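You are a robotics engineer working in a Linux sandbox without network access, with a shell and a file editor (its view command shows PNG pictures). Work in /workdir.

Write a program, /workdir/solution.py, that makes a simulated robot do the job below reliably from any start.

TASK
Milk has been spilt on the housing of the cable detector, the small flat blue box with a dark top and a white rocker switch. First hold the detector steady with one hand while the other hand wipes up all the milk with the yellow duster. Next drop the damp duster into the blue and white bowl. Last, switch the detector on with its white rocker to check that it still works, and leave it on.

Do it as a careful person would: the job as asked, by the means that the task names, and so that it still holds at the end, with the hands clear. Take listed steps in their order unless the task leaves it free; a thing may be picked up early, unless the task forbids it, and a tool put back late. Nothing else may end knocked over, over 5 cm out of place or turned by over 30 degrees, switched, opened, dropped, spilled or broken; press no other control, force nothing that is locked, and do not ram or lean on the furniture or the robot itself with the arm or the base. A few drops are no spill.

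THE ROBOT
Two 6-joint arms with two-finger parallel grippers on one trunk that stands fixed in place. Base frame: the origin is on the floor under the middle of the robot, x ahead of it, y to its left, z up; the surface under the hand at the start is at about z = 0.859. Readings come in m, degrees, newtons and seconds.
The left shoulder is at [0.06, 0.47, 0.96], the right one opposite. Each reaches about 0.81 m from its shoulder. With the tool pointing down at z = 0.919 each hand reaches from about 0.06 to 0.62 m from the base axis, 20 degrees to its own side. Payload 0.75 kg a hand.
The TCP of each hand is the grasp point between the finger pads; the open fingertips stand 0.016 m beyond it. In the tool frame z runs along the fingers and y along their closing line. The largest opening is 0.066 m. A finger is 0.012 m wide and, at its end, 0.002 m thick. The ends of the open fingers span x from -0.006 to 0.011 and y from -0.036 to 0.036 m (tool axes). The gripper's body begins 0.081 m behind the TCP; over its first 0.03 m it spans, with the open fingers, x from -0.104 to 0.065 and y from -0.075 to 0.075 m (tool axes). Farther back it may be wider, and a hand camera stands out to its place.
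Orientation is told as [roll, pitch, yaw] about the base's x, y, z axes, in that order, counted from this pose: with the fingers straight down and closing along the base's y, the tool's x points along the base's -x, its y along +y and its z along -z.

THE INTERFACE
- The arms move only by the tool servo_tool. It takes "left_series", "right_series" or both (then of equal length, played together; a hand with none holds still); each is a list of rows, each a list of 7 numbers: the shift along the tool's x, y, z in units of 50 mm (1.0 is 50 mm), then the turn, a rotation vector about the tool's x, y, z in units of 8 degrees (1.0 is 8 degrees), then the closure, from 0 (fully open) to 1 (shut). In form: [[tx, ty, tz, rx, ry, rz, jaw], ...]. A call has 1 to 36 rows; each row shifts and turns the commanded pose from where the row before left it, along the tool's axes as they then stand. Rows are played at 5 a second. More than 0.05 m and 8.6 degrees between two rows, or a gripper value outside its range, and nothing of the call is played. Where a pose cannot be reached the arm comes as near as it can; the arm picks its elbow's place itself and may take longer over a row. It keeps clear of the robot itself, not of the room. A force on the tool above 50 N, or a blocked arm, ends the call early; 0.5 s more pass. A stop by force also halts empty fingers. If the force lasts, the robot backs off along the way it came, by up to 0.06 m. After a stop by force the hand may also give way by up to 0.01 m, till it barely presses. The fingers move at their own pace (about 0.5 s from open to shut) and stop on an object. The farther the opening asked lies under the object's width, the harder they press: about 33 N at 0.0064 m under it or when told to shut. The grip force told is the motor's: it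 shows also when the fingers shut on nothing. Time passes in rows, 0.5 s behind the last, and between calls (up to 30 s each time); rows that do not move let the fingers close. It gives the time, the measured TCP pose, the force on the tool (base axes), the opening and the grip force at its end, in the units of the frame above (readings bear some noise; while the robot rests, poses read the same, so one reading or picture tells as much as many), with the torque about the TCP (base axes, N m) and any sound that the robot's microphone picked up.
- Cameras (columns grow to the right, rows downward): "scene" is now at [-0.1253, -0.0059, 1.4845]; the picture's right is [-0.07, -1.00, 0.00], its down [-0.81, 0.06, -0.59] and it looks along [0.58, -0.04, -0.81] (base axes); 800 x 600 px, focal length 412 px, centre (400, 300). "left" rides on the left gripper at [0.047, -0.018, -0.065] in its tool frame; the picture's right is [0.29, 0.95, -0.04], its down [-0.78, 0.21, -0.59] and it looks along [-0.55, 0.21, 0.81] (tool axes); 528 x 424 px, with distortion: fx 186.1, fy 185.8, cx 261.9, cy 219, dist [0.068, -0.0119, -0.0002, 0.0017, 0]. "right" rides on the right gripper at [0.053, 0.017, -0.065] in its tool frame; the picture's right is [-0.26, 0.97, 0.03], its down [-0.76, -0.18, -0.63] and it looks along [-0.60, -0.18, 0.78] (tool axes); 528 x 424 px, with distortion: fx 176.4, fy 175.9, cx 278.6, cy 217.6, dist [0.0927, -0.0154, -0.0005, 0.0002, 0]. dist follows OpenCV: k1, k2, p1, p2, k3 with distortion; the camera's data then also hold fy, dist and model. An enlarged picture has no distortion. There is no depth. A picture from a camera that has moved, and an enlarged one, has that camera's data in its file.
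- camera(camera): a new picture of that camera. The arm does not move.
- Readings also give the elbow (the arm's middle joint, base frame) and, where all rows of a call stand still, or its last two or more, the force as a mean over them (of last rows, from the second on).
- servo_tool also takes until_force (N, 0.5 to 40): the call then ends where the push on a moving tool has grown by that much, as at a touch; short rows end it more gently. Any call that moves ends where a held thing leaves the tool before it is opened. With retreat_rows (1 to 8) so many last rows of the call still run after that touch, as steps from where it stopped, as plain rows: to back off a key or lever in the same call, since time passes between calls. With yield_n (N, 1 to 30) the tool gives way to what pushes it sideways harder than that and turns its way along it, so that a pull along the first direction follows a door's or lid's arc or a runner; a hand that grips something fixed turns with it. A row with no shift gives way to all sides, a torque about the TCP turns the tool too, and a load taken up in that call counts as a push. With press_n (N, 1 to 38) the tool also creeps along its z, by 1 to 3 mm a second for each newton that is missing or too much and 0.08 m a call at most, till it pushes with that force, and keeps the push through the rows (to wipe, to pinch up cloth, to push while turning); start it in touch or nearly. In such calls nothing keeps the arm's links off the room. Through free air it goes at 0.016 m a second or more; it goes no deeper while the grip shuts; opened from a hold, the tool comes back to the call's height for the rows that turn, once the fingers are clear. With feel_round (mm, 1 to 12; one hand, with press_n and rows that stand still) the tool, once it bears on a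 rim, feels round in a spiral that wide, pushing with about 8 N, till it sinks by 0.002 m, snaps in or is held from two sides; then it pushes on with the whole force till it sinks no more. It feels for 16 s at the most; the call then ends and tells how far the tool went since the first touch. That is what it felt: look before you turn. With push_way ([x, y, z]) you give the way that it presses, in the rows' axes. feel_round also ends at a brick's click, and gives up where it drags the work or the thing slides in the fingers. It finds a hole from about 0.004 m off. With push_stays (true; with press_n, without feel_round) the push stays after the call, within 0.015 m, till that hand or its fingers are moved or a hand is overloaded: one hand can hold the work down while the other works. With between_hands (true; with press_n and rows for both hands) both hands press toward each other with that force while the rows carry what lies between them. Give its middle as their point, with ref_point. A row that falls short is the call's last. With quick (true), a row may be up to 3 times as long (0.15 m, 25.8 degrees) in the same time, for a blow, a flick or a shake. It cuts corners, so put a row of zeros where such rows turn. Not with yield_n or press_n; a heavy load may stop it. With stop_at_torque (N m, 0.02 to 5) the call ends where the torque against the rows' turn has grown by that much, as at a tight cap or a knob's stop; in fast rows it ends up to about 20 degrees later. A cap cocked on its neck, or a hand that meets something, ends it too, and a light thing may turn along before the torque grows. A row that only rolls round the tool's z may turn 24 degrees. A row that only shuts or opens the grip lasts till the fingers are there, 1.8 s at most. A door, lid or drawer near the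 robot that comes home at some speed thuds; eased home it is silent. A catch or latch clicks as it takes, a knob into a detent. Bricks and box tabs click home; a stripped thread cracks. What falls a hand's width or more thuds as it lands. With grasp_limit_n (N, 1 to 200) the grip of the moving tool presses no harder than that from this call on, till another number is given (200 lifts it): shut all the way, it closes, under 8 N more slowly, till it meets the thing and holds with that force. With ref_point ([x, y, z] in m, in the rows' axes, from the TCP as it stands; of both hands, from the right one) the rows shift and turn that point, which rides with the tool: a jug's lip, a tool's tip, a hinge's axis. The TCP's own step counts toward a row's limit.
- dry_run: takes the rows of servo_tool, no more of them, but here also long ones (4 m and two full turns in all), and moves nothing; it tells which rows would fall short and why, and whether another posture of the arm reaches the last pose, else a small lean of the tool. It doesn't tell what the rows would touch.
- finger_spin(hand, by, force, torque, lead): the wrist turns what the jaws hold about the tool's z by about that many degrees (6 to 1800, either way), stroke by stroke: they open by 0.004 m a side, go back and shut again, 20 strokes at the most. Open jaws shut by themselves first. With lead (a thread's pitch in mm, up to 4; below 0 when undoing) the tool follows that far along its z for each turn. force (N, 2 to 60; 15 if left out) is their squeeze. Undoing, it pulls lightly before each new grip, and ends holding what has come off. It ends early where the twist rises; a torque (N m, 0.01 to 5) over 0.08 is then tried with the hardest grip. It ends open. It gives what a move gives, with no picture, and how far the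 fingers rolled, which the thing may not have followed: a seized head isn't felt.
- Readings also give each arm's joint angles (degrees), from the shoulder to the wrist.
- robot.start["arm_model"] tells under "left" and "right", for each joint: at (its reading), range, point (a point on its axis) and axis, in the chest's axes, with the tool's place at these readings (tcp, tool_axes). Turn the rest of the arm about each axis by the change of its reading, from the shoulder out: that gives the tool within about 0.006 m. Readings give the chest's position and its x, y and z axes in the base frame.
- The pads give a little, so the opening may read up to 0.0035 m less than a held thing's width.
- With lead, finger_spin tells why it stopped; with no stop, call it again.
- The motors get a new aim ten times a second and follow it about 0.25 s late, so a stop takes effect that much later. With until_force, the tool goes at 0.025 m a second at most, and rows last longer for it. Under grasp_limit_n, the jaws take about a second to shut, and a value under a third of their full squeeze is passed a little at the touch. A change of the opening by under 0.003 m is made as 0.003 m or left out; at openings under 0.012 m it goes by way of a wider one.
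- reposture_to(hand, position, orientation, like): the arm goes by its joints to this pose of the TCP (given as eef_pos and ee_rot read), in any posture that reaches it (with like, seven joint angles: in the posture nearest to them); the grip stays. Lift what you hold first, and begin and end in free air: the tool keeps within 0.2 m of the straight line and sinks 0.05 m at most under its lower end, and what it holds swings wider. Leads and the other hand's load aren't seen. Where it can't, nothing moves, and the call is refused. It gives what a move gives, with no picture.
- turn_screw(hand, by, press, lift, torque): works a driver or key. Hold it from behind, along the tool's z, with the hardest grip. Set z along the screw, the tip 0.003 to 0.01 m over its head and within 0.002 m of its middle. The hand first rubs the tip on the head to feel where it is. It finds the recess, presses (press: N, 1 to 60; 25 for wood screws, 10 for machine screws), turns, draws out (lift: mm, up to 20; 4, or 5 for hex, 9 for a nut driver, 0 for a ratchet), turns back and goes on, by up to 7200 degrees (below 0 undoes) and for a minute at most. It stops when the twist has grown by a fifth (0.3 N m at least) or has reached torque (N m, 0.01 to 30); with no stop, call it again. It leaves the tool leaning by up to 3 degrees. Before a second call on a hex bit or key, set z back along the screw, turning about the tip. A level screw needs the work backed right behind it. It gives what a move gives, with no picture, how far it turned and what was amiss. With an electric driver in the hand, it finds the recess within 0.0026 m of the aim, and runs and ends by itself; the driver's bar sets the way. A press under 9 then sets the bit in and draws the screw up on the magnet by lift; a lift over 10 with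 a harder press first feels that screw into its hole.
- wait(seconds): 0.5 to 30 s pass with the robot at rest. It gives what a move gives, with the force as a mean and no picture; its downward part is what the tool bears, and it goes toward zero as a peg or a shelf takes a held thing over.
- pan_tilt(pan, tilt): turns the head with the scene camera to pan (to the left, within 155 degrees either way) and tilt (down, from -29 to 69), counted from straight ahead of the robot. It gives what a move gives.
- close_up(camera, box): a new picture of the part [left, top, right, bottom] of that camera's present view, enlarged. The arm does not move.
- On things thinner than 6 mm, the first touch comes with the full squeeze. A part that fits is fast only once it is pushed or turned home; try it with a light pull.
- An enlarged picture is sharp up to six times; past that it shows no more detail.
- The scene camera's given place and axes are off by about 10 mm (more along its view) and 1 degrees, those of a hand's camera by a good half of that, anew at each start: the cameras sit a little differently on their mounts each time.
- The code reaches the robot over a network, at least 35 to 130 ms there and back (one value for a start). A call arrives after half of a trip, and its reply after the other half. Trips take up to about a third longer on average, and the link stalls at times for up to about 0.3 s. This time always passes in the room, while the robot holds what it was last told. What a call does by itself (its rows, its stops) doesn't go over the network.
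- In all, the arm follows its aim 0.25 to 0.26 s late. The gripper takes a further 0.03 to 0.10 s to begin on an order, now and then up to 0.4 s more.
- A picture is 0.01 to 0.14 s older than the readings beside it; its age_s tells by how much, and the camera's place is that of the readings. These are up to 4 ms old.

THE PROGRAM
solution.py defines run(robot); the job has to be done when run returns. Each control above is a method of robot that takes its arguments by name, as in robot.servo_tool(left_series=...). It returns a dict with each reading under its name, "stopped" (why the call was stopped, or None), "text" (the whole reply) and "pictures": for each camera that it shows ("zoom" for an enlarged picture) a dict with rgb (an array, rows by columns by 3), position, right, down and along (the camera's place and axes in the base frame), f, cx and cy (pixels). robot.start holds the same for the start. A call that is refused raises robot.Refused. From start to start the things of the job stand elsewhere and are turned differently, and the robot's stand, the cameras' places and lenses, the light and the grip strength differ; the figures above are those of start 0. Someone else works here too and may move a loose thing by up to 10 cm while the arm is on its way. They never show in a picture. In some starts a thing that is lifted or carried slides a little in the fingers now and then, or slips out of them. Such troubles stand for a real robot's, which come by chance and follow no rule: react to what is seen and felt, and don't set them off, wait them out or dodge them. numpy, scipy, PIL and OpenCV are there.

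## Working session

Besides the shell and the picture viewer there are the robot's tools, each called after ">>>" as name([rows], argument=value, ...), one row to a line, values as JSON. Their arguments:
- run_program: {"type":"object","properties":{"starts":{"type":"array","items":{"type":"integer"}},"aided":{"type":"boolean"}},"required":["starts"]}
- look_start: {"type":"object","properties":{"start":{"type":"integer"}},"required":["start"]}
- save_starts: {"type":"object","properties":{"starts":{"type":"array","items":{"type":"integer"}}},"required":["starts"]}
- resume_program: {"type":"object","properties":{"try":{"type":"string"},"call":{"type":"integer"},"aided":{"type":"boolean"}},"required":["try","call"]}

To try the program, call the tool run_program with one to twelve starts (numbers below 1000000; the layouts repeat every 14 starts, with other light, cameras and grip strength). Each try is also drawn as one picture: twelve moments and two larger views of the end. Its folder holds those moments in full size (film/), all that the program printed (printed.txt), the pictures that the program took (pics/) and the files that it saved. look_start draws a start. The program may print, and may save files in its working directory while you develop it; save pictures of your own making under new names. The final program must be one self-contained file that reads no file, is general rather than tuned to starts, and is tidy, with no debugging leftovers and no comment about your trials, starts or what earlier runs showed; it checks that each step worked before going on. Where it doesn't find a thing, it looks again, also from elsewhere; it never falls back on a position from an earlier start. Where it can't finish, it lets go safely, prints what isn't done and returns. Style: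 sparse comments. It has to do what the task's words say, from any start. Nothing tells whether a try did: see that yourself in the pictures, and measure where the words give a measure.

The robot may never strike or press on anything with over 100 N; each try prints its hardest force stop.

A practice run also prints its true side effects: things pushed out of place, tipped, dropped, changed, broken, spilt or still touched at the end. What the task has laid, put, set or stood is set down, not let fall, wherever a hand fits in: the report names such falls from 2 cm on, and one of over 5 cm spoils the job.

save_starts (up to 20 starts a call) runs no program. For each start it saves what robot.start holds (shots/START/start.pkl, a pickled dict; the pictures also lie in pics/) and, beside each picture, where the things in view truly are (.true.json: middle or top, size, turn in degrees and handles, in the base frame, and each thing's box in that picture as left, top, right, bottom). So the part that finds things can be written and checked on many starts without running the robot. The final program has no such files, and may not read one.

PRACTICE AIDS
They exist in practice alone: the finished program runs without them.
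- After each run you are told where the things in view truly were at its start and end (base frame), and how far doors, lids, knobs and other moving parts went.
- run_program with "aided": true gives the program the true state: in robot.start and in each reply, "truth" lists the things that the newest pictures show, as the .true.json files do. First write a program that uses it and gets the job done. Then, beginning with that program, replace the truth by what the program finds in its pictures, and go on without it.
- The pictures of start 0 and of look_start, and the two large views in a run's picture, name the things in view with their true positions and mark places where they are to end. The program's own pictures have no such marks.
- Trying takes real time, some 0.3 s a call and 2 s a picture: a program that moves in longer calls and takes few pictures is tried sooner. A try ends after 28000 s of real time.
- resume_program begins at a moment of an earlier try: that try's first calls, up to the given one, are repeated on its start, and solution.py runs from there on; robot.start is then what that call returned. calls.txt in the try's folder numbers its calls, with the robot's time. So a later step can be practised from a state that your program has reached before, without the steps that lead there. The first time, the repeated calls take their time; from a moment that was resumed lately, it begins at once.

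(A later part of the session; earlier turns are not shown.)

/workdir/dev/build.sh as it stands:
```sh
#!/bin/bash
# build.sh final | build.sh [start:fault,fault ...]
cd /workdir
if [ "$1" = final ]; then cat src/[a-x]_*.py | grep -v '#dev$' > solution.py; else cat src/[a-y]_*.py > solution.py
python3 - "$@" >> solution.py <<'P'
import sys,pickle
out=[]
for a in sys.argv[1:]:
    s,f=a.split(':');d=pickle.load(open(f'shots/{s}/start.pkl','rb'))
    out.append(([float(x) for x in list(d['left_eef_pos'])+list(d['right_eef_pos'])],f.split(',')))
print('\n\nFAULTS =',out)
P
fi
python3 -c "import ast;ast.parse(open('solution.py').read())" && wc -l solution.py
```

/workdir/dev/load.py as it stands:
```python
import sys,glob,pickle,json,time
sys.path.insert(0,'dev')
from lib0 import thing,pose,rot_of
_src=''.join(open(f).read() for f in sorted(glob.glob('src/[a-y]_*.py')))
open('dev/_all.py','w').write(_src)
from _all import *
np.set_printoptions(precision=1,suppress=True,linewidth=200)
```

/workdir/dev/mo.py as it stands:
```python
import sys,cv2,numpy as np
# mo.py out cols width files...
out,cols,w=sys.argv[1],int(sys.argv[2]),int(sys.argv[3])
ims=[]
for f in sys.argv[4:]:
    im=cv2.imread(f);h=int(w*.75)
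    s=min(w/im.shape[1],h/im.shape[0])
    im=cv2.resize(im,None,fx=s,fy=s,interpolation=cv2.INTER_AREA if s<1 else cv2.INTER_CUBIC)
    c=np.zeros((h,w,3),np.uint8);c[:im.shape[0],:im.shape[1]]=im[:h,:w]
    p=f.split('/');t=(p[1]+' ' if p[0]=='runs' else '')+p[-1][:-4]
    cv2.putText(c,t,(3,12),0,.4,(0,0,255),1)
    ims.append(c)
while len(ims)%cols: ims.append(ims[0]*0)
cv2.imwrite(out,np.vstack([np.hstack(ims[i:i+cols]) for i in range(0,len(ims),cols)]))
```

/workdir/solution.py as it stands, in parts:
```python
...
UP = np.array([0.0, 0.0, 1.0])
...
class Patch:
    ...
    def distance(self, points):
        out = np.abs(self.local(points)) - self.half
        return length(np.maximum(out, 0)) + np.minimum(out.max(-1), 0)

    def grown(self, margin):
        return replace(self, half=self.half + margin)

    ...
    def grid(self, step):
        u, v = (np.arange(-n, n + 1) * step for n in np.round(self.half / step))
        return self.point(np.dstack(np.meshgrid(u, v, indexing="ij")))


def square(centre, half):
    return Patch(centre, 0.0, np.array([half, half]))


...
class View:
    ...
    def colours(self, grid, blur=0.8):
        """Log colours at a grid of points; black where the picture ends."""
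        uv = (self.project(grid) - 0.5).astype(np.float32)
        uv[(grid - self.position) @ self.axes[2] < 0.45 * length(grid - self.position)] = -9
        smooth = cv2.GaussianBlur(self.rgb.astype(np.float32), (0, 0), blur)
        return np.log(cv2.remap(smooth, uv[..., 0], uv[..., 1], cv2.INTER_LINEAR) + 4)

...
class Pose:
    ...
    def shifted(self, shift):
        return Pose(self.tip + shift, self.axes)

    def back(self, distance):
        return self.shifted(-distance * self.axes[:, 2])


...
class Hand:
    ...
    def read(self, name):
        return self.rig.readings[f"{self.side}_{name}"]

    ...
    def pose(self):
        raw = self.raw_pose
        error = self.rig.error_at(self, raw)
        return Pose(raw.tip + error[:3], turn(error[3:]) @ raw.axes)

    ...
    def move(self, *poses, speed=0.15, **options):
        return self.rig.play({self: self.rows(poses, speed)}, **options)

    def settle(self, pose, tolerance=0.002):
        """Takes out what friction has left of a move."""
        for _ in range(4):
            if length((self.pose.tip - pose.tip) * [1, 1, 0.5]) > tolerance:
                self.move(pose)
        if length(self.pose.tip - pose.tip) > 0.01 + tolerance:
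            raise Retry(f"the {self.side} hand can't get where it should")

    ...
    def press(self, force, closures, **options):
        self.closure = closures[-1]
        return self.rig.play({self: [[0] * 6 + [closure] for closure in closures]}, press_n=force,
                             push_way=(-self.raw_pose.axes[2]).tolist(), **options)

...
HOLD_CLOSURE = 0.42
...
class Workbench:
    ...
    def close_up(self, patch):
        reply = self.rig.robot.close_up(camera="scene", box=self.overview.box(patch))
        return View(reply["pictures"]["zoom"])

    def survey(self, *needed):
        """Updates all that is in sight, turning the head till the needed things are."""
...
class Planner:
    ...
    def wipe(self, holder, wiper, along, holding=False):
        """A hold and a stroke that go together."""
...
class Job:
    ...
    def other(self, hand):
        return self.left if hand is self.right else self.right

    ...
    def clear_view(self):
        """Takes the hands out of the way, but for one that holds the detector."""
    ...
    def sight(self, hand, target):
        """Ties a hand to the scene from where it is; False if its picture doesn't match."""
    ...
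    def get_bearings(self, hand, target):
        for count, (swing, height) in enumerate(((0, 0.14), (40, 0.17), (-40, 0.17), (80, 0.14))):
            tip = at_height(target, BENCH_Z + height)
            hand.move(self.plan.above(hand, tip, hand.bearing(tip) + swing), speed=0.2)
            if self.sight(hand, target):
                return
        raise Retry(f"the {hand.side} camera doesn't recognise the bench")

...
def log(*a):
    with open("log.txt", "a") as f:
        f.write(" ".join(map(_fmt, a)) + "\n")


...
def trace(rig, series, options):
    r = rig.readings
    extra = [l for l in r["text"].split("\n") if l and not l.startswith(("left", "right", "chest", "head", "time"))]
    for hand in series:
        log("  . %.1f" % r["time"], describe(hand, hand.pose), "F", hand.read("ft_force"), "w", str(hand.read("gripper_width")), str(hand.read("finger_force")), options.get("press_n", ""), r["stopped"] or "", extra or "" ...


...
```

```bash
cd /workdir && cat src/a_vision.py
```

```text
"""Wipe the milk off the cable detector, drop the duster into the bowl, switch the detector on.

Things are placed in the frame of the scene camera. Each hand ties itself to that frame
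by looking at them with its own camera, and finds heights by pressing.
"""
import contextlib
import copy
import itertools
from dataclasses import dataclass, replace

import cv2
import numpy as np
from scipy import ndimage as ndi
from scipy.optimize import least_squares
from scipy.spatial import cKDTree
from scipy.spatial.transform import Rotation

UP = np.array([0.0, 0.0, 1.0])
FINGERS_DOWN = np.diag([-1.0, 1.0, -1.0])
TIP = 0.016
OPENING = 0.066

# Rough sizes, to know the things by
BENCH_Z = 0.859
PLATE_Z = BENCH_Z + 0.0305
RIM_Z = BENCH_Z + 0.067
PLATE_HALF = np.array([0.070, 0.029])
DUSTER_HALF = np.array([0.130, 0.035])
ROCKER_HALF = np.array([0.010, 0.008])


class Failed(Exception):
    """The job can't be finished."""


class Retry(Exception):
    """A step has to begin again after a new look."""


def heading(degrees):
    return np.array([np.cos(np.radians(degrees)), np.sin(np.radians(degrees)), 0.0])


def azimuth(v):
    return np.degrees(np.arctan2(v[1], v[0]))


def turn(vector):
    return Rotation.from_rotvec(vector, degrees=True).as_matrix()


def turn_of(matrix):
    return Rotation.from_matrix(matrix).as_rotvec(degrees=True)


def at_height(point, z):
    return np.array([point[0], point[1], z])


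def length(v):
    return np.linalg.norm(v, axis=-1)


def ramp(x, zero, one):
    return np.clip((x - zero) / (one - zero), 0, 1).astype(np.float32)


@dataclass
class Patch:
    """A level rectangle."""
    centre: np.ndarray
    yaw: float
    half: np.ndarray

    @property
    def axes(self):
        return np.array([heading(self.yaw), heading(self.yaw + 90)])

    def point(self, uv):
        return self.centre + np.asarray(uv) @ self.axes

    def local(self, points):
        return (points - self.centre) @ self.axes.T

    def distance(self, points):
        out = np.abs(self.local(points)) - self.half
        return length(np.maximum(out, 0)) + np.minimum(out.max(-1), 0)

    def grown(self, margin):
        return replace(self, half=self.half + margin)

    def corners(self):
        return self.point(np.array([[1, 1], [1, -1], [-1, -1], [-1, 1]]) * self.half)

    def grid(self, step):
        u, v = (np.arange(-n, n + 1) * step for n in np.round(self.half / step))
        return self.point(np.dstack(np.meshgrid(u, v, indexing="ij")))


def square(centre, half):
    return Patch(centre, 0.0, np.array([half, half]))


WORK_AREA = Patch(np.array([0.53, 0.0, BENCH_Z]), 0.0, np.array([0.42, 0.48]))
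CLOSE_AREA = Patch(np.array([0.53, 0.0, BENCH_Z + 0.02]), 0.0, np.array([0.40, 0.32]))


class View:
    """A picture and the place it was taken from."""

    def __init__(self, picture):
        self.rgb = np.asarray(picture["rgb"])
        self.position = np.array(picture["position"], float)
        u, _, vt = np.linalg.svd([picture["right"], picture["down"], picture["along"]])
        self.axes = u @ vt
        self.focal = np.array([picture["f"], picture.get("fy") or picture["f"]])
        self.middle = np.array([picture["cx"], picture["cy"]])
        self.dist = np.zeros(5) if picture.get("dist") is None else picture["dist"]

    def moved(self, pivot, shift, rotation):
        view = copy.copy(self)
        view.position = pivot + rotation @ (self.position - pivot) + shift
        view.axes = self.axes @ rotation.T
        return view

    def blank(self, corners):
        """Blacks out a convex body."""
        self.rgb = self.rgb.copy()
        outline = cv2.convexHull(self.project(corners).astype(np.int32))
        cv2.fillConvexPoly(self.rgb, outline, (0, 0, 0))
        cv2.polylines(self.rgb, [outline], True, (0, 0, 0), 24)

    def hides(self, balls, points):
        """Whether any of these balls covers a point."""
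        rays = points - self.position
        rays = rays[..., None, :] / length(rays)[..., None, None]
        return (length(np.cross(rays, balls[:, :3] - self.position)) < balls[:, 3] + 0.012).any(-1)

    def project(self, points):
        c = (points - self.position) @ self.axes.T
        depth = np.maximum(c[..., 2], 0.42 * length(c))
        x, y = c[..., 0] / depth, c[..., 1] / depth
        k1, k2, p1, p2, k3 = self.dist
        r = x * x + y * y
        gain = 1 + r * (k1 + r * (k2 + r * k3))
        bent = [x * gain + 2 * p1 * x * y + p2 * (r + 2 * x * x),
                y * gain + 2 * p2 * x * y + p1 * (r + 2 * y * y)]
        return np.stack(bent, -1) * self.focal + self.middle

    def colours(self, grid, blur=0.8):
        """Log colours at a grid of points; black where the picture ends."""
        uv = (self.project(grid) - 0.5).astype(np.float32)
        uv[(grid - self.position) @ self.axes[2] < 0.45 * length(grid - self.position)] = -9
        smooth = cv2.GaussianBlur(self.rgb.astype(np.float32), (0, 0), blur)
        return np.log(cv2.remap(smooth, uv[..., 0], uv[..., 1], cv2.INTER_LINEAR) + 4)

    def onto(self, points, z):
        """Slides points along their lines of sight to a height."""
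        ray = points - self.position
        return self.position + ray * (z - self.position[2]) / ray[..., 2:]

    def box(self, patch):
        size = np.array(self.rgb.shape[1::-1])
        uv = np.clip(self.project(patch.corners()), 0, size)
        half = size * np.clip((np.ptp(uv, axis=0) / size).max(), 1 / 6, 1) / 2
        middle = np.clip((uv.min(0) + uv.max(0)) / 2, half, size - half)
        return [int(round(v)) for v in (*(middle - half), *(middle + half))]


def is_seen(colours):
    return colours.max(-1) > 2


def blueness(colours):
    return colours[..., 2] - colours[..., 0]


def yellowness(colours):
    return 0.2 * colours[..., 0] + 0.8 * colours[..., 1] - colours[..., 2]


def bench_colour(colours):
    flat = colours.reshape(-1, 3)
    warm = flat[(blueness(flat) < -0.12) & (flat.max(1) > 4.0)]
    return np.median(warm if len(warm) > 50 else flat, axis=0)


def mean_over(image, mask):
    return cv2.filter2D(image, -1, (mask / mask.sum()).astype(np.float32),
                        borderType=cv2.BORDER_CONSTANT)


def largest(mask):
    labels, count = ndi.label(mask)
    return labels == 1 + np.argmax(np.bincount(labels.ravel())[1:]) if count else mask


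def best_match(grid, options, score_map):
    """The score, place and option at which a score map is highest."""
    best = (-np.inf, None, None)
    for option in options:
        score = score_map(option)
        cell = np.unravel_index(score.argmax(), score.shape)
        if score[cell] > best[0]:
            best = (score[cell], grid[cell], option)
    return best


def stencil(half, yaw, step):
    """Distances from a turned rectangle, on a grid around it."""
    shape = Patch(np.zeros(3), yaw, half)
    return shape.distance(square(shape.centre, length(half) + 0.025).grid(step))


def spot_plate(view, area):
    """Roughly finds the detector's top: a dark rectangle in a blue border."""
    step = 0.002
    grid = replace(area, centre=at_height(area.centre, PLATE_Z)).grid(step)
    colours = view.colours(grid)
    light = colours.max(2) - bench_colour(colours).max()
    dark = ramp(light, -0.15, -0.4) * ramp(np.abs(blueness(colours)), 0.42, 0.25)
    dark *= is_seen(colours)
    blue = ramp(blueness(colours), 0.15, 0.4)

    def score_map(yaw):
        d = stencil(PLATE_HALF, yaw, step)
        border = (d > 0.002) & (d < 0.012)
        return (mean_over(dark, (d < -0.002) & (d > -0.011)) - mean_over(dark, border)
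                + np.minimum(mean_over(blue, border), 0.25))

    score, centre, yaw = best_match(grid, range(0, 180, 5), score_map)
    log("spot_plate", score)  #dev
    return Patch(centre, float(yaw), PLATE_HALF) if score > 0.8 else None


def spot_flat_duster(view, area):
    step = 0.004
    grid = replace(area, centre=at_height(area.centre, BENCH_Z + 0.003)).grid(step)
    colours = view.colours(grid)
    excess = yellowness(colours) - yellowness(bench_colour(colours))
    yellow = 0.7 * ramp(excess, 0.03, 0.16) + 0.3 * ramp(excess, 0.1, 0.5)

    def score_map(yaw):
        d = stencil(DUSTER_HALF, yaw, step)
        return mean_over(yellow, d < 0) - mean_over(yellow, (d > 0.004) & (d < 0.022))

    score, centre, yaw = best_match(grid, range(0, 180, 2), score_map)
    log("spot_duster", score)  #dev
    return Patch(centre, float(yaw), DUSTER_HALF) if score > 0.55 else None


class Cloth:
    """Tells the duster by the colour that it had when it lay flat."""

    def __init__(self, view, duster):
        self.colour = np.median(view.colours(duster.grown(-0.008).grid(0.004)), axis=(0, 1))
        around = duster.grown(0.1).grid(0.004)
        wood = bench_colour(view.colours(around)[duster.distance(around) > 0.01])
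        self.level = 0.45 * yellowness(self.colour) + 0.55 * yellowness(wood)
        self.grid = WORK_AREA.grid(0.002) + UP * 0.01
        self.others = ndi.binary_dilation(self.alike(view), iterations=3)
        self.others &= duster.distance(self.grid) > 0.03

    def alike(self, view):
        colours = view.colours(self.grid, 1.5)
        change = colours - self.colour
        like = ((yellowness(colours) > self.level) & (change.max(2) > -1.3)
                & (np.abs(change[..., 0] - change[..., 1] - 0.03) < 0.15))
        return ndi.binary_opening(ndi.binary_closing(like, iterations=2), iterations=4)

    def blob(self, view):
        return largest(ndi.binary_opening(self.alike(view) & ~self.others, iterations=4))

    def outside(self, view, bowl, height):
        """Where the duster shows but can't be in the bowl, nor up to that height above it."""
        points = self.grid[self.blob(view)]
        offsets = np.array([view.onto(points, RIM_Z + up) - bowl.centre - UP * up
                            for up in np.linspace(0, height, 6)])
        return offsets[0, length(offsets).min(0) > bowl.half[0] + 0.005]

    def find(self, view):
        """The duster however it lies: a patch centred on a place well inside it."""
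        blob = self.blob(view)
        if blob.sum() < 350:
            return None
        points, depth = self.grid[blob], 0.002 * ndi.distance_transform_edt(blob)[blob]
        spread, ways = np.linalg.eigh(np.cov(points[:, :2].T))
        inner = np.argmax(np.minimum(depth, 0.022) - 0.3 * length(points - points.mean(0)))
        return Patch(points[inner], azimuth(ways[:, 1]), np.sqrt(3 * spread[::-1]))


def edge_points(view, patch, dark, reach):
    """Points on the outline of a dark patch, each with the axis and sign of its side."""
    step = reach / 40
    across = np.arange(-56, 57) * step
    kernel = np.r_[np.full(16, -1 / 16), 0, np.full(14, 1 / 14), np.zeros(2)]
    points, sides = [], []
    for axis, sign in itertools.product((0, 1), (1, -1)):
        along = np.linspace(-1, 1, 36 if axis else 16) * (patch.half[1 - axis] - 0.005)
        u, v = np.meshgrid(sign * (patch.half[axis] + across), along)
        grid = patch.point(np.dstack([v, u] if axis else [u, v]))
        colours = view.colours(grid)
        outside = np.maximum(ramp((colours - dark).max(2), 0.1, 0.5),
                             ramp(blueness(colours - dark), 0.2, 0.6))
        rise = ndi.correlate1d(outside, kernel, axis=1, mode="nearest")
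        seen = (rise.max(1) > 0.4) & is_seen(colours).all(1)
        points.append(grid[np.arange(len(along)), rise.argmax(1)][seen])
        sides += [(axis, sign)] * seen.sum()
    return np.vstack(points), *np.array(sides, int).reshape(-1, 2).T


def fit_plate(view, guess):
    """Fits place, turn and size of the plate to its outline; None if it doesn't fit."""
    dark = np.percentile(view.colours(guess.grown(-0.005).grid(0.002)), 40, axis=(0, 1))

    def varied(x):
        return Patch(guess.centre + [x[0], x[1], 0], guess.yaw + 1000 * x[2], guess.half + x[3:])

    def errors(x):
        plate = varied(x)
        return sign * plate.local(points)[np.arange(len(axis)), axis] - plate.half[axis]

    x = np.zeros(5)
    for reach in (0.012, 0.0075):
        points, axis, sign = edge_points(view, varied(x), dark, reach)
        for scale in (5, 1):
            x = least_squares(lambda x: np.r_[errors(x) / 0.0005, x[3:] / 0.003], x,
                              loss="cauchy", f_scale=scale, x_scale=0.001).x
    ends, sides = np.bincount(axis[np.abs(errors(x)) < 0.0013], minlength=2)
    fits = ends >= 8 and sides >= 34 and np.abs(x[3:] / guess.half).max() < 0.15
    return varied(x) if fits else None


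def find_rocker(view, plate):
    """The plate, turned so that its first axis points at the rocker, and the rocker."""
    step = 0.0005
    grid = plate.grown(-0.003).grid(step)
    light = view.colours(grid, 1.2).mean(2)
    white = ramp(light - np.percentile(light, 40), 0.3, 0.6)
    d = stencil(ROCKER_HALF, 0, step)
    score = mean_over(white, ramp(d, 0.004, -0.002)) - mean_over(white, (d > 0.005) & (d < 0.009))
    score *= np.abs(plate.local(grid)[..., 0]) > 0.45 * plate.half[0]
    if score.max() < 0.45:
        return None
    centre = view.onto(grid[score > score.max() - 0.02].mean(0), PLATE_Z + 0.0065)
    yaw = plate.yaw + 180 * (plate.local(centre)[0] < 0)
    return replace(plate, yaw=yaw), Patch(centre, yaw, ROCKER_HALF)


def read_plate(view, plate, rocker):
    """Where along the plate there is milk, one value a square millimetre, and if the lamp is lit."""
    grid = plate.grown(-0.002).grid(0.001)
    colours = view.colours(grid, 1.2)
    colours -= np.percentile(colours, 40, axis=(0, 1))
    free = np.all([rocker.distance(view.onto(grid, PLATE_Z + up)) > 0.003
                   for up in (0, 0.005, 0.009)], axis=0)
    white = free & (colours.min(2) > 0.35)
    green = ndi.gaussian_filter(colours[..., 1] - colours[..., ::2].max(2), 2.5)
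    lamp = white & (green > 0.05)
    log("read_plate green", float(green[white].max()) if white.any() else 0., "milk", int((white & ~ndi.binary_dilation(lamp, iterations=8)).sum()), "max", float(colours.min(2)[free].max()))  #dev
    return plate.local(grid[white & ~ndi.binary_dilation(lamp, iterations=8)])[:, 0], lamp.any()


def find_bowl(view, area):
    """The middle of the rim and its radius: a white disc with blue under its near side."""
    step = 0.002
    grid = replace(area, centre=at_height(area.centre, RIM_Z)).grid(step)
    colours = view.colours(grid)
    bench = bench_colour(colours)
    blue = ramp(blueness(colours), 0.15, 0.45)
    white = ramp(colours.min(2) - bench.min(), 0, 0.25)
    white *= ramp(blueness(colours) - blueness(bench), 0.03, 0.15) * (1 - blue)
    offsets = square(np.zeros(3), 0.11).grid(step)

    def score_map(radius):
        d = length(offsets) - radius
        ring = (d > 0) & (d < 0.012)
        return (0.5 * mean_over(white, d < 0) + 0.5 * mean_over(white, (d < 0) & (d > -0.012))
                - mean_over(white, ring) + mean_over(blue, ring & (offsets[..., 0] < -radius / 2)))

    score, centre, radius = best_match(grid, np.arange(0.058, 0.096, 0.002), score_map)
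    log("find_bowl", score)  #dev
    return square(centre, radius) if score > 1.0 else None


def yellow_in_bowl(view, bowl):
    grid = bowl.grid(0.002)
    colours = view.colours(grid, 1.2)
    opening = (length(grid - bowl.centre) < bowl.half[0] - 0.008) & is_seen(colours)
    if not opening.any():
        return False
    white = max(0, np.percentile(yellowness(colours[opening]), 15))
    log("yellow in bowl", int(ndi.binary_opening(opening & (yellowness(colours) > white + 0.3)).sum()))  #dev
    return ndi.binary_opening(opening & (yellowness(colours) > white + 0.3)).sum() > 100


def finger_corner(brightest, near, way):
    """The pixel where a dark fingertip ends, or None if its background is dark too."""
    origin = np.round(near).astype(int) - 55
    if origin.min() < 0:
        return None
    window = brightest[origin[1]:origin[1] + 111, origin[0]:origin[0] + 111]
    window = cv2.GaussianBlur(window.astype(np.float32), (0, 0), 0.8)
    low, high = np.percentile(window, [3, 70])
    finger = largest(ndi.binary_opening(window < low + 0.4 * (high - low)))
    if high < low + 25 or not finger.any():
        return None
    pixels = np.argwhere(finger)[:, ::-1]
    corner = pixels[pixels @ way > (pixels @ way).max() - 1].mean(0)
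    wedge = [(length(pixels - corner) < r).sum() / (np.pi * r * r) for r in (7, 14)]
    if np.abs(corner - 55).max() > 44 or min(wedge) < 0.18 or max(wedge) > 0.45:
        return None
    return corner + origin + 0.5 + way


def bowl_points(bowl):
    return np.array([bowl.centre + heading(angle) * (bowl.half[0] - drop / 3) - UP * drop
                     for angle in range(0, 360, 6) for drop in (0, 0.02, 0.04)])


def find_clutter(view, plate, bowl):
    """Points that other things may fill: those that stand on the bench and hide it."""
    floor = WORK_AREA.grown(0.1).grid(0.01)
    wood = bench_colour(view.colours(floor))
    top = largest(ndi.binary_opening(is_warm(view.colours(floor), wood), iterations=2))
    outline = cv2.convexHull(np.argwhere(top)[:, ::-1].astype(np.int32))
    standing = cv2.fillConvexPoly(np.zeros(top.shape, np.uint8), outline, 1) > 0
    points = []
    for height in np.arange(0, 0.125, 0.01):
        grid = floor + UP * height
        standing &= ~is_warm(view.colours(grid), wood)
        for share in (0, 0.5, 1):
            standing &= plate.distance(view.onto(grid, BENCH_Z + share * 0.03)) > 0.015
            through = view.onto(grid, BENCH_Z + share * (RIM_Z - BENCH_Z)) - bowl.centre
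            standing &= length(through[..., :2]) > bowl.half[0] + 0.01
        points.append(grid[standing])
    return np.vstack(points)
```

```bash
cd /workdir && cat src/b_register.py; ls runs | tr '\n' ' '; cat dev/held.py dev/wp.py dev/runlib.py; for d in runs/014_start* runs/015_start* runs/016_start*; do echo $d; grep -B3 -m1 "\] w .* \(6\|12\) " $d/log.txt | cut -c1-150; done 2>/dev/null | head -80
```

```text
def is_warm(colours, bench):
    """True on bare wood, shaded or not, and on the duster."""
    return (blueness(colours) < 0.45 * blueness(bench)) & (colours.max(-1) > bench.max() - 0.75)


def texture(colours, mask):
    weight = mask.astype(np.float32)[..., None].repeat(3, 2)
    fine, broad = (cv2.GaussianBlur(colours * weight, (0, 0), sigma)
                   / (cv2.GaussianBlur(weight, (0, 0), sigma) + 1e-4) for sigma in (1, 5))
    return (fine - broad) * weight


def correlations(grid, pair, masks, reach):
    """Yields points of a grid, each with the likeness of two pictures there at every offset."""
    half = 9
    wide = half + reach
    masks = [ndi.binary_erosion(mask, iterations=2) for mask in masks]
    fixed, loose = map(texture, pair, masks)
    good = ndi.uniform_filter((masks[0] & masks[1]).astype(float), 2 * half + 1) > 0.7
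    for i, j in itertools.product(*(range(wide, n - wide, 7) for n in good.shape)):
        if good[i, j]:
            yield grid[i, j], cv2.matchTemplate(
                fixed[i - wide:i + wide + 1, j - wide:j + wide + 1],
                loose[i - half:i + half + 1, j - half:j + half + 1], cv2.TM_CCOEFF_NORMED)


def surface_correlations(view, scene, area, plate, duster, step, reach):
    """Correlations on the bench and on the detector's top, each at its own height."""
    floor, top = (patch.grown(0.01 + step * reach).grid(step) for patch in (area, plate))
    pair = scene.colours(floor), view.colours(floor)
    bare = duster.distance(floor) > 0.005
    # The duster's sheen depends on the viewpoint, so it only serves the wide searches.
    masks = [is_warm(c, bench_colour(c[bare])) & (bare | (reach > 5)) for c in pair]
    yield from correlations(floor, pair, masks, reach)
    pair = scene.colours(top), view.colours(top)
    masks = [is_seen(c) & (plate.distance(top) < 0.001) for c in pair]
    yield from correlations(top, pair, masks, reach)


def peak_of(score):
    """The offset at which a correlation peaks, and a matrix that weighs errors in it."""
    u, v = np.unravel_index(score.argmax(), score.shape)
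    if score[u, v] > 0.55 and min(u, v) > 0 and max(u, v) < len(score) - 1:
        peak = score[u - 1:u + 2, v - 1:v + 2].astype(float)
        slope = np.array([peak[2, 1] - peak[0, 1], peak[1, 2] - peak[1, 0]]) / 2
        skew = (peak[0, 2] + peak[2, 0] - peak[0, 0] - peak[2, 2]) / 4
        sharpness, ways = np.linalg.eigh([[peak[:, 1] @ [-1, 2, -1], skew],
                                          [skew, peak[1] @ [-1, 2, -1]]])
        if sharpness[0] > 0:
            offset = np.clip(ways @ (slope @ ways / sharpness), -1, 1) + [u, v] - len(score) // 2
            return offset, (ways * np.sqrt(sharpness / (1.05 - peak[1, 1]))).T
    return np.zeros(2), np.zeros((2, 2))


def vote(scores, flow):
    """The mix of flow fields that collects the most correlation, by a narrowing random search."""
    random = np.random.default_rng(0)
    reach, each = scores.shape[1] // 2, np.arange(len(scores))[:, None]
    cell = 1 / np.sqrt((flow ** 2).sum(1).mean(0) + 9)
    pool = random.normal(size=(15000, 6))
    for size in (7, 5, 5, 3, 3, 1, 1):
        table = ndi.maximum_filter(np.maximum(scores, 0) ** 3, (1, size, size))
        cells = np.clip(np.rint(flow @ pool.T).astype(int) + reach, 0, 2 * reach)
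        votes = table[each, cells[:, 0], cells[:, 1]].mean(0) - 0.005 * (pool ** 2).sum(1)
        best = pool[np.argsort(-votes)[:100]]
        pool = np.repeat(best, 25, 0) + 0.3 * size * cell * random.normal(size=(2500, 6))
    return best[0]


def register(view, scene, area, plate, duster):
    """A hand's view, placed so that it agrees with the scene picture; None if it doesn't."""
    slack = np.array([0.02, 0.02, 0.01, 3, 3, 4.5])
    for step, reach in ((0.002, 28), (0.002, 7), (0.002, 5), (0.0015, 4), (0.0015, 3), (0.001, 3)):
        found = list(surface_correlations(view, scene, area, plate, duster, step, reach))
        register.last = (0, len(found))  #dev
        if len(found) < 12:
            return None
        points, scores = map(np.array, zip(*found))
        rays = (points - view.position) @ view.axes.T

        def varied(x):
            return view.moved(points.mean(0), x[:3] * slack[:3], turn(x[3:] * slack[3:]))

        def flow(x):
            tried = varied(x)
            hits = tried.onto(tried.position + rays @ tried.axes, points[:, 2:])
            return (hits - points)[:, :2] / step

        if reach > 20:
            view = varied(vote(scores, np.dstack([10 * flow(0.1 * x) for x in np.eye(6)])))
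            continue
        offsets, weights = map(np.array, zip(*map(peak_of, scores)))

        def errors(x):
            return np.einsum("nij,nj->ni", weights, flow(x) - offsets)

        x = np.zeros(6)
        for scale in np.geomspace(0.4 * reach, 0.45, 8):
            trust = (1 + (length(errors(x))[:, None] / scale) ** 2) ** -0.5
            x = least_squares(lambda x: np.r_[(trust * errors(x)).ravel(), x], x).x
        agreeing = length(errors(x))[weights.any((1, 2))] < 0.7
        view = varied(x)
    register.last = (int(agreeing.sum()), len(agreeing))  #dev
    return view if agreeing.sum() > max(100, 0.5 * len(agreeing)) else None
002_start0 003_start0 004_start0 005_start0 005_start5 005_start7 006_start0 006_start14 006_start28 007_start14 008_start0 008_start14 012_start0 012_start5 012_start7 013_start0 013_start2 013_start3 013_start7 014_start1 014_start10 014_start11 014_start12 014_start13 014_start19 014_start4 014_start6 014_start8 014_start9 015_start10 015_start15 015_start16 015_start17 015_start18 015_start20 015_start22 016_start10 016_start17 016_start21 016_start22 016_start23 016_start24 016_start26 016_start27 from runlib import *
# held.py run-prefix... : rectified detector just after the first hold
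t=[]
for r in [x for a in sys.argv[1:] for x in sorted(glob.glob(f'runs/{a}_start*'))]:
    F=sorted(glob.glob(f'{r}/pics/*zoom.png'))
    g=spot_plate(V(F[0]),WORK_AREA);v=V(F[1]);p,_=find_rocker(v,fit_plate(v,g))
    L=open(r+'/log.txt').read().split('\n');i=next(k for k,l in enumerate(L) if l.startswith('confirm det'))
    j=next(k for k in range(i,len(L)) if '<r tip' in L[k] or k==len(L)-1)
    P=[l for l in L[i-1:j] if '<l tip' in l]
    num=lambda l,pat:np.array(re.search(pat,l).group(1).split(),float)
    lean=num(P[0],r'lean (\d+)')[0];Fz=[num(l,r'F \[(.*?)\]')[2] for l in P];tips=[num(l,r'tip \[(.*?)\]') for l in P]
    grid=p.grown(.018).grid(.001)
    im=(np.exp(V(F[3]).colours(grid,.5))-4).clip(0,255).astype(np.uint8)
    im[np.abs(p.distance(grid))<.0005]=(255,0,0)
    im=cv2.resize(im[::-1,::-1,::-1].copy(),(114,210))
    cv2.putText(im,r[6:9]+r[14:]+' L%d'%lean,(2,10),0,.4,(0,255,255),1);t.append(im)
    print(r[5:],'lean',lean,'q',num(P[0],r'q (.*?)>'),'Fz',np.array(Fz),'z',[x[2] for x in tips[1:]],'slide',tips[-1][:2]-tips[1][:2])
while len(t)%14:t.append(t[0]*0)
cv2.imwrite('dev/v.png',np.vstack([np.hstack(t[i:i+14]) for i in range(0,len(t),14)]))
import sys,glob,os,subprocess,json
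# wp.py run... : the plate close-up of every survey (dups dropped)
files=[]
for r in sys.argv[1:]:
    ps=sorted(glob.glob(f'runs/{r}/pics/*.png'));last=-9
    for i,p in enumerate(ps):
        n=int(os.path.basename(p)[:3])
        if p.endswith('scene.png') and i>6:
            if n-last>5: files+=[ps[i+2]]
            last=n
subprocess.run(['python3','dev/mo.py','dev/v.png','5','320']+files)
from load import *
import _all,re,os
_all.log=lambda *a:None
def V(f):
    p=json.load(open(f[:-4]+'.json'));p['rgb']=cv2.imread(f)[...,::-1].copy();return View(p)
def surveys(run):
    F=sorted(glob.glob(f'{run}/pics/*.png'))
    return [F[i+1] for i,f in enumerate(F) if f.endswith('scene.png') and i>2]
runs/014_start1
  . 21.2 <l tip [316. 161. 908.] lean 30 to -73 br 106 | d 0.331 q -28 34 -127> F [-1.600 1.600 3.500] w 0.0381 0.1    
confirm detector 0.777 0.006
  . 24.8 <l tip [316. 161. 892.] lean 31 to -73 br 106 | d 0.323 q -31 31 -124> F [-0.100 2.500 14.100] w 0.0381 0.3    
  . 27.0 <l tip [316. 161. 892.] lean 31 to -73 br 106 | d 0.323 q -32 31 -124> F [-1.000 3.200 10.000] w 0.0381 0.5 6   
runs/014_start10
  . 20.7 <l tip [276. 108. 906.] lean 20 to -41 br 138 | d 0.383 q 10 43 154> F [2.300 -4.700 5.800] w 0.0381 0.1    
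confirm detector 0.536 0.011
  . 23.9 <l tip [276. 107. 891.] lean 20 to -42 br 138 | d 0.376 q 11 40 153> F [0.500 -2.700 9.200] w 0.0381 0.1    
  . 26.1 <l tip [276. 106. 891.] lean 20 to -43 br 138 | d 0.376 q 11 39 153> F [-0.500 -2.600 11.500] w 0.0381 0.0 6   
runs/014_start11
  . 21.1 <l tip [282. 148. 908.] lean 30 to -65 br 115 | d 0.321 q -16 28 -153> F [0.200 -1.900 4.000] w 0.038 0.1    
confirm detector 0.754 0.005
  . 24.5 <l tip [282. 150. 893.] lean 30 to -65 br 115 | d 0.312 q -18 24 -150> F [-1.600 2.400 12.200] w 0.0376 0.0    
  . 26.6 <l tip [282. 150. 893.] lean 30 to -65 br 115 | d 0.312 q -18 24 -150> F [-3.000 2.000 12.100] w 0.0376 0.1 6   
runs/014_start12
  . 20.1 <l tip [419. 130. 909.] lean 20 to -76 br 105 | d 0.462 q -15 54 -136> F [1.900 -0.800 6.600] w 0.038 0.0    
confirm detector 0.785 0.015
  . 23.9 <l tip [419. 128. 888.] lean 20 to -77 br 104 | d 0.456 q -16 50 -134> F [3.100 -2.700 10.300] w 0.0377 0.1    
  . 26.1 <l tip [419. 128. 888.] lean 21 to -76 br 104 | d 0.456 q -16 50 -134> F [-0.100 1.300 9.400] w 0.0377 0.0 6   
runs/014_start13
  . 19.9 <l tip [295.  70. 909.] lean 30 to -16 br 164 | d 0.399 q 32 48 108> F [-0.600 -2.100 5.300] w 0.038 0.1    
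confirm detector 0.125 0.002
  . 23.5 <l tip [296.  68. 890.] lean 30 to -17 br 164 | d 0.393 q 35 45 104> F [-0.300 -2.600 9.700] w 0.0378 0.1    
  . 25.6 <l tip [297.  68. 890.] lean 30 to -17 br 164 | d 0.392 q 35 44 104> F [-0.500 -1.500 11.300] w 0.0378 0.1 6   
runs/014_start19
  . 22.1 <l tip [355. 158. 908.] lean 30 to -24 br 156 | d 0.376 q 24 36 134> F [-0.200 1.600 3.600] w 0.0379 0.0    
confirm detector 0.430 0.006
  . 25.7 <l tip [355. 155. 887.] lean 30 to -24 br 155 | d 0.369 q 27 32 131> F [0.800 -1.600 6.600] w 0.0379 0.0    
  . 27.9 <l tip [357. 153. 884.] lean 31 to -25 br 155 | d 0.368 q 29 31 129> F [-1.800 0.200 9.400] w 0.0381 1.0 6   
runs/014_start4
  . 19.1 <l tip [370. 133. 911.] lean 20 to -109 br 70 | d 0.451 q -21 62 -99> F [3.400 -0.400 6.000] w 0.038 0.1    
confirm detector 0.832 0.015
  . 23.1 <l tip [370. 132. 889.] lean 20 to -109 br 70 | d 0.443 q -22 59 -97> F [5.600 -1.800 12.200] w 0.0384 0.4    
  . 25.3 <l tip [370. 132. 889.] lean 20 to -109 br 70 | d 0.443 q -22 59 -97> F [3.900 -1.600 11.000] w 0.0384 0.7 6   
runs/014_start6
  . 19.1 <l tip [260. 180. 910.] lean 30 to -36 br 143 | d 0.300 q 27 33 131> F [-4.500 7.700 1.700] w 0.0379 0.1    
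confirm detector 0.627 0.011
  . 23.1 <l tip [262. 176. 889.] lean 31 to -37 br 143 | d 0.292 q 32 28 126> F [0.500 -1.400 6.800] w 0.0379 0.2    
  . 25.2 <l tip [263. 175. 883.] lean 31 to -37 br 143 | d 0.288 q 34 26 123> F [-0.700 0.200 11.900] w 0.0381 0.1 6   
runs/014_start8
  . 22.3 <l tip [329. 104. 907.] lean 30 to -32 br 148 | d 0.360 q 26 33 132> F [-2.700 4.200 -0.400] w 0.038 0.1    
confirm detector 0.405 0.001
  . 26.0 <l tip [330. 102. 895.] lean 31 to -33 br 148 | d 0.354 q 29 30 130> F [-1.000 -0.700 12.700] w 0.038 0.9    
  . 28.2 <l tip [330. 102. 895.] lean 31 to -33 br 148 | d 0.354 q 29 30 130> F [-3.200 2.700 12.600] w 0.0382 0.5 6   
runs/014_start9
  . 19.7 <l tip [340. 165. 910.] lean 20 to -90 br 90 | d 0.389 q -20 52 -120> F [2.800 0.200 7.000] w 0.0382 0.0    
confirm detector 0.818 0.009
  . 23.4 <l tip [343. 162. 893.] lean 21 to -88 br 90 | d 0.382 q -21 48 -118> F [3.600 -2.500 15.900] w 0.0378 0.1    
  . 25.6 <l tip [343. 162. 893.] lean 21 to -88 br 90 | d 0.382 q -21 48 -118> F [4.500 -3.400 12.900] w 0.0378 0.0 6   
runs/015_start10
  . 20.4 <l tip [276. 106. 907.] lean 20 to -42 br 138 | d 0.387 q 10 44 154> F [-1.300 0.800 3.800] w 0.0381 0.0    
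confirm detector 0.522 0.011
  . 23.8 <l tip [277. 107. 890.] lean 20 to -42 br 138 | d 0.378 q 11 40 153> F [0.600 -2.600 9.600] w 0.0381 0.6    
  . 26.0 <l tip [277. 107. 890.] lean 21 to -42 br 138 | d 0.377 q 11 39 153> F [-0.300 -1.600 12.100] w 0.0381 0.6 6   
runs/015_start15
  . 19.6 <l tip [327. 173. 910.] lean 30 to -61 br 119 | d 0.320 q -16 29 -152> F [-5.700 5.000 2.300] w 0.0381 0.1    
confirm detector 0.761 0.005
  . 23.4 <l tip [331. 171. 891.] lean 31 to -60 br 119 | d 0.314 q -19 25 -148> F [0.800 0.200 7.600] w 0.0381 0.1    
  . 25.6 <l tip [334. 169. 887.] lean 32 to -59 br 120 | d 0.312 q -20 22 -148> F [-0.400 2.900 9.900] w 0.0381 0.4 6   
runs/015_start16
  . 19.9 <l tip [330. 147. 910.] lean 20 to -97 br 83 | d 0.400 q -20 54 -113> F [1.100 -0.500 5.200] w 0.0382 0.0    
confirm detector 0.831 0.014
  . 23.6 <l tip [331. 144. 893.] lean 21 to -97 br 82 | d 0.395 q -22 51 -111> F [0.200 0.300 14.100] w 0.0382 0.1    
  . 25.8 <l tip [331. 144. 893.] lean 21 to -97 br 82 | d 0.395 q -22 51 -111> F [1.800 -0.100 13.000] w 0.0382 0.0 6   
runs/015_start17
  . 19.6 <l tip [333.  81. 911.] lean 30 to -40 br 141 | d 0.397 q 18 33 148> F [-6.300 8.500 2.000] w 0.0381 0.1    
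confirm detector 0.479 0.005
  . 23.6 <l tip [337.  78. 893.] lean 31 to -39 br 141 | d 0.394 q 21 30 144> F [-0.200 2.100 9.400] w 0.0381 0.1    
  . 25.7 <l tip [338.  77. 893.] lean 31 to -39 br 141 | d 0.394 q 21 30 144> F [-0.900 1.400 11.600] w 0.0381 0.3 6   
runs/015_start18
  . 22.5 <l tip [361. 122. 908.] lean 20 to -112 br 68 | d 0.449 q -22 63 -97> F [1.400 -0.200 2.400] w 0.038 0.1    
confirm detector 0.819 0.012
  . 26.1 <l tip [362. 122. 892.] lean 20 to -110 br 68 | d 0.442 q -22 59 -96> F [0.200 0.200 6.000] w 0.038 0.0    
  . 28.3 <l tip [363. 121. 888.] lean 21 to -109 br 68 | d 0.441 q -23 58 -95> F [-0.300 2.600 9.500] w 0.0385 1.2 6   
runs/015_start20
  . 19.3 <l tip [254. 166. 909.] lean 30 to -37 br 143 | d 0.297 q 26 32 132> F [0.800 -3.000 1.600] w 0.038 0.1    
confirm detector 0.607 0.009
  . 22.7 <l tip [255. 167. 890.] lean 30 to -36 br 143 | d 0.288 q 31 28 127> F [-0.200 0.000 10.200] w 0.038 0.3    
  . 24.9 <l tip [255. 166. 890.] lean 30 to -36 br 143 | d 0.287 q 31 28 127> F [0.600 -2.600 8.500] w 0.038 0.1 6   
```

```bash
cd /workdir && ls runs/016_start10 | grep -v kept; cat runs/016_start10/printed.txt; python3 dev/held.py 013 014 015 016 | cut -c1-170
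```

```text
calls.txt
film
film.png
log.txt
pics
printed.txt
solution.py
Done: the milk is wiped up, the duster is in the bowl and the detector is on.
013_start0 lean 30.0 q [ 10.  28. -16.] Fz [ 1.7 10.5  9. ] z [np.float64(895.0), np.float64(895.0)] slide [ 1. -1.]
013_start2 lean 20.0 q [ -21.   55. -110.] Fz [ 6.1 10.  10.2] z [np.float64(892.0), np.float64(892.0)] slide [0. 0.]
013_start3 lean 30.0 q [ 18.  34. 147.] Fz [2.4 9.6 9. ] z [np.float64(894.0), np.float64(894.0)] slide [ 0. -1.]
013_start7 lean 10.0 q [  -8.   58. -133.] Fz [ 5.8 23.1 13.3] z [np.float64(896.0), np.float64(896.0)] slide [0. 1.]
014_start1 lean 30.0 q [ -28.   34. -127.] Fz [ 3.5 14.1 10. ] z [np.float64(892.0), np.float64(892.0)] slide [0. 0.]
014_start10 lean 20.0 q [ 10.  43. 154.] Fz [ 5.8  9.2 11.5] z [np.float64(891.0), np.float64(891.0)] slide [ 0. -1.]
014_start11 lean 30.0 q [ -16.   28. -153.] Fz [ 4.  12.2 12.1] z [np.float64(893.0), np.float64(893.0)] slide [0. 0.]
014_start12 lean 20.0 q [ -15.   54. -136.] Fz [ 6.6 10.3  9.4] z [np.float64(888.0), np.float64(888.0)] slide [0. 0.]
014_start13 lean 30.0 q [ 32.  48. 108.] Fz [ 5.3  9.7 11.3] z [np.float64(890.0), np.float64(890.0)] slide [1. 0.]
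014_start19 lean 30.0 q [ 24.  36. 134.] Fz [3.6 6.6 9.4] z [np.float64(887.0), np.float64(884.0)] slide [ 2. -2.]
014_start4 lean 20.0 q [-21.  62. -99.] Fz [ 6.  12.2 11. ] z [np.float64(889.0), np.float64(889.0)] slide [0. 0.]
014_start6 lean 30.0 q [ 27.  33. 131.] Fz [ 1.7  6.8 11.9] z [np.float64(889.0), np.float64(883.0)] slide [ 1. -1.]
014_start8 lean 30.0 q [ 26.  33. 132.] Fz [-0.4 12.7 12.6] z [np.float64(895.0), np.float64(895.0)] slide [0. 0.]
014_start9 lean 20.0 q [ -20.   52. -120.] Fz [ 7.  15.9 12.9] z [np.float64(893.0), np.float64(893.0)] slide [0. 0.]
015_start10 lean 20.0 q [ 10.  44. 154.] Fz [ 3.8  9.6 12.1] z [np.float64(890.0), np.float64(890.0)] slide [0. 0.]
015_start15 lean 30.0 q [ -16.   29. -152.] Fz [2.3 7.6 9.9] z [np.float64(891.0), np.float64(887.0)] slide [ 3. -2.]
015_start16 lean 20.0 q [ -20.   54. -113.] Fz [ 5.2 14.1 13. ] z [np.float64(893.0), np.float64(893.0)] slide [0. 0.]
015_start17 lean 30.0 q [ 18.  33. 148.] Fz [ 2.   9.4 11.6] z [np.float64(893.0), np.float64(893.0)] slide [ 1. -1.]
015_start18 lean 20.0 q [-22.  63. -97.] Fz [2.4 6.  9.5] z [np.float64(892.0), np.float64(888.0)] slide [ 1. -1.]
015_start20 lean 30.0 q [ 26.  32. 132.] Fz [ 1.6 10.2  8.5] z [np.float64(890.0), np.float64(890.0)] slide [ 0. -1.]
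015_start22 lean 30.0 q [ 24.  33. 136.] Fz [ 2.5  6.7 10.7] z [np.float64(891.0), np.float64(888.0)] slide [ 2. -2.]
016_start10 lean 20.0 q [ 10.  43. 154.] Fz [ 5.9 10.7 16.4] z [np.float64(890.0), np.float64(890.0)] slide [ 2. -2.]
016_start17 lean 30.0 q [ 18.  34. 147.] Fz [ 1.2  8.8 16.6] z [np.float64(893.0), np.float64(893.0)] slide [ 3. -3.]
016_start21 lean 20.0 q [ -19.   50. -121.] Fz [ 5.8 20.  17.5] z [np.float64(894.0), np.float64(894.0)] slide [0. 0.]
016_start22 lean 30.0 q [ 25.  33. 135.] Fz [ 1.8  7.4 17.1] z [np.float64(892.0), np.float64(888.0)] slide [ 3. -4.]
016_start23 lean 20.0 q [ -19.   51. -122.] Fz [ 7.6 20.2 18.3] z [np.float64(894.0), np.float64(894.0)] slide [0. 0.]
016_start24 lean 20.0 q [ 10.  44. 154.] Fz [ 6.3 16.8 17.7] z [np.float64(894.0), np.float64(894.0)] slide [ 0. -1.]
016_start26 lean 20.0 q [ -14.   53. -138.] Fz [ 5.9 13.2 17.5] z [np.float64(895.0), np.float64(895.0)] slide [ 1. -2.]
016_start27 lean 30.0 q [ 33.  48. 106.] Fz [-0.5  6.7 18.5] z [np.float64(892.0), np.float64(892.0)] slide [ 1. -2.]
```

View /workdir/dev/v.png

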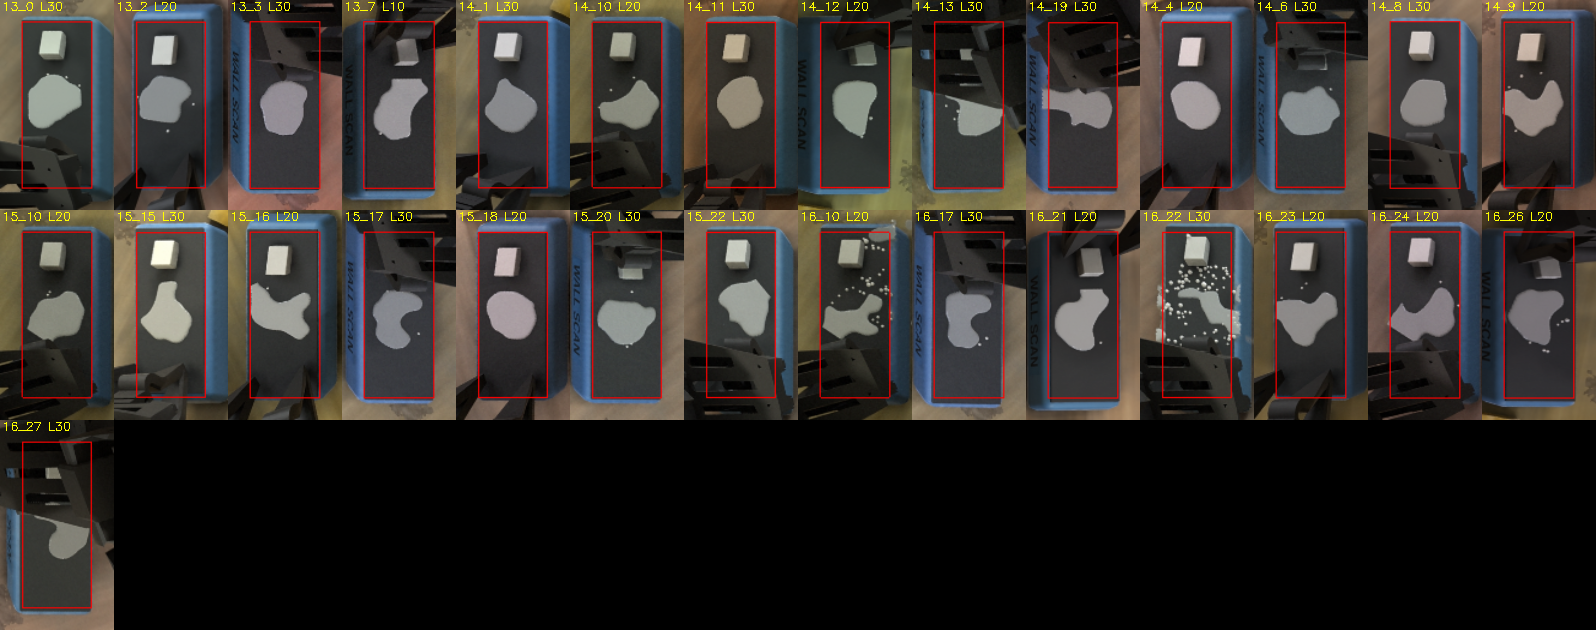

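```bash
cd /workdir && sed 's/V(F\[3\])/V(F[1])/' dev/held.py > dev/held0.py && python3 dev/held0.py 013 014 015 016 >/dev/null; python3 -c "
import cv2
im=cv2.imread('dev/v.png');cv2.imwrite('dev/v.png',im[:420])"
```

```text
(no output)
```

View /workdir/dev/v.png

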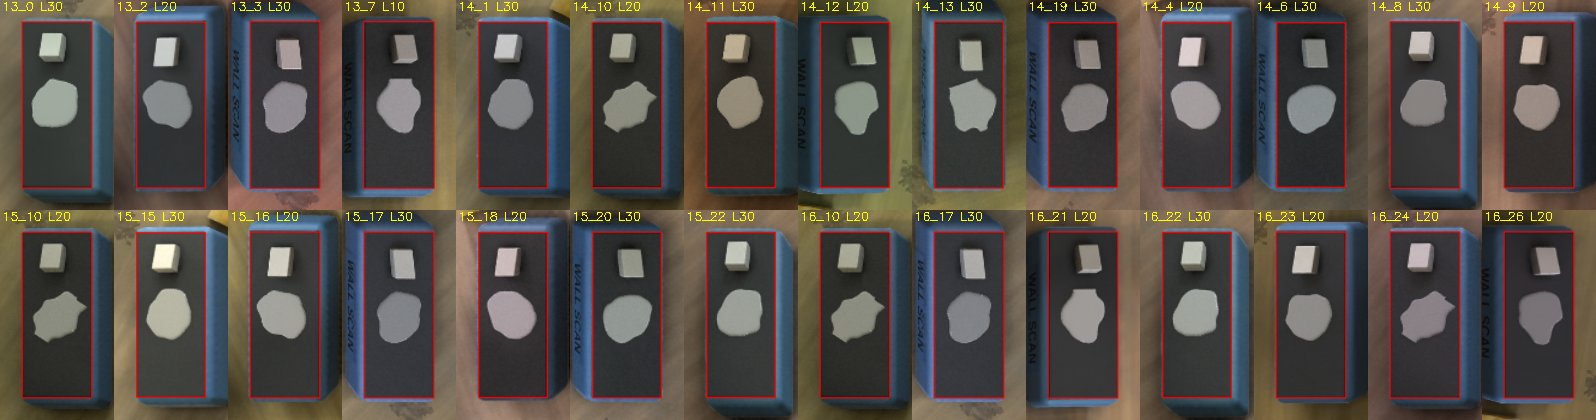

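```bash
cd /workdir && dev/build.sh && cat >> solution.py <<'E'


def run(robot):
    job = Job(robot); self = job; hand = job.left
    job.clear_view(); job.bench.survey("detector", "duster", "bowl")
    plate = self.bench.plate
    self.get_bearings(hand, plate.centre)
    hold = self.plan.wipe(hand, self.other(hand), self.wet_spot)[0]
    hand.move(hold.back(0.09)); self.sight(hand, plate.centre)
    hand.closure = HOLD_CLOSURE
    hand.move(hold.shifted(UP * 0.03)); hand.settle(hold.shifted(UP * 0.012))
    tiles = []
    def shot(name):
        v = self.bench.close_up(square(plate.centre, 0.11)); grid = plate.grown(.018).grid(.001)
        im = (np.exp(v.colours(grid, .5)) - 4).clip(0, 255).astype(np.uint8)
        im[np.abs(plate.distance(grid)) < .0005] = (255, 0, 0)
        im = cv2.resize(im[::-1, ::-1, ::-1].copy(), (114, 210))
        cv2.putText(im, name + " %.0f" % hand.read("ft_force")[2], (2, 10), 0, .4, (0, 255, 255), 1); tiles.append(im)
        log("SHOT", name, (hand.pose.tip - hold.tip) * 1000, hand.read("ft_force"))
    shot("air")
    for f, n in ((1.5, 12), (3, 10), (4.5, 10), (6, 10), (8, 10)):
        hand.press(f, [HOLD_CLOSURE] * n, push_stays=True); shot("p%.1f" % f)
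    hand.move(hand.pose.shifted(UP * 0.025), speed=0.03); hand.move(hand.pose.shifted(UP * 0.03)); shot("up")
    cv2.imwrite("tiles.png", np.hstack(tiles))
E
```

```text
1407 solution.py
```

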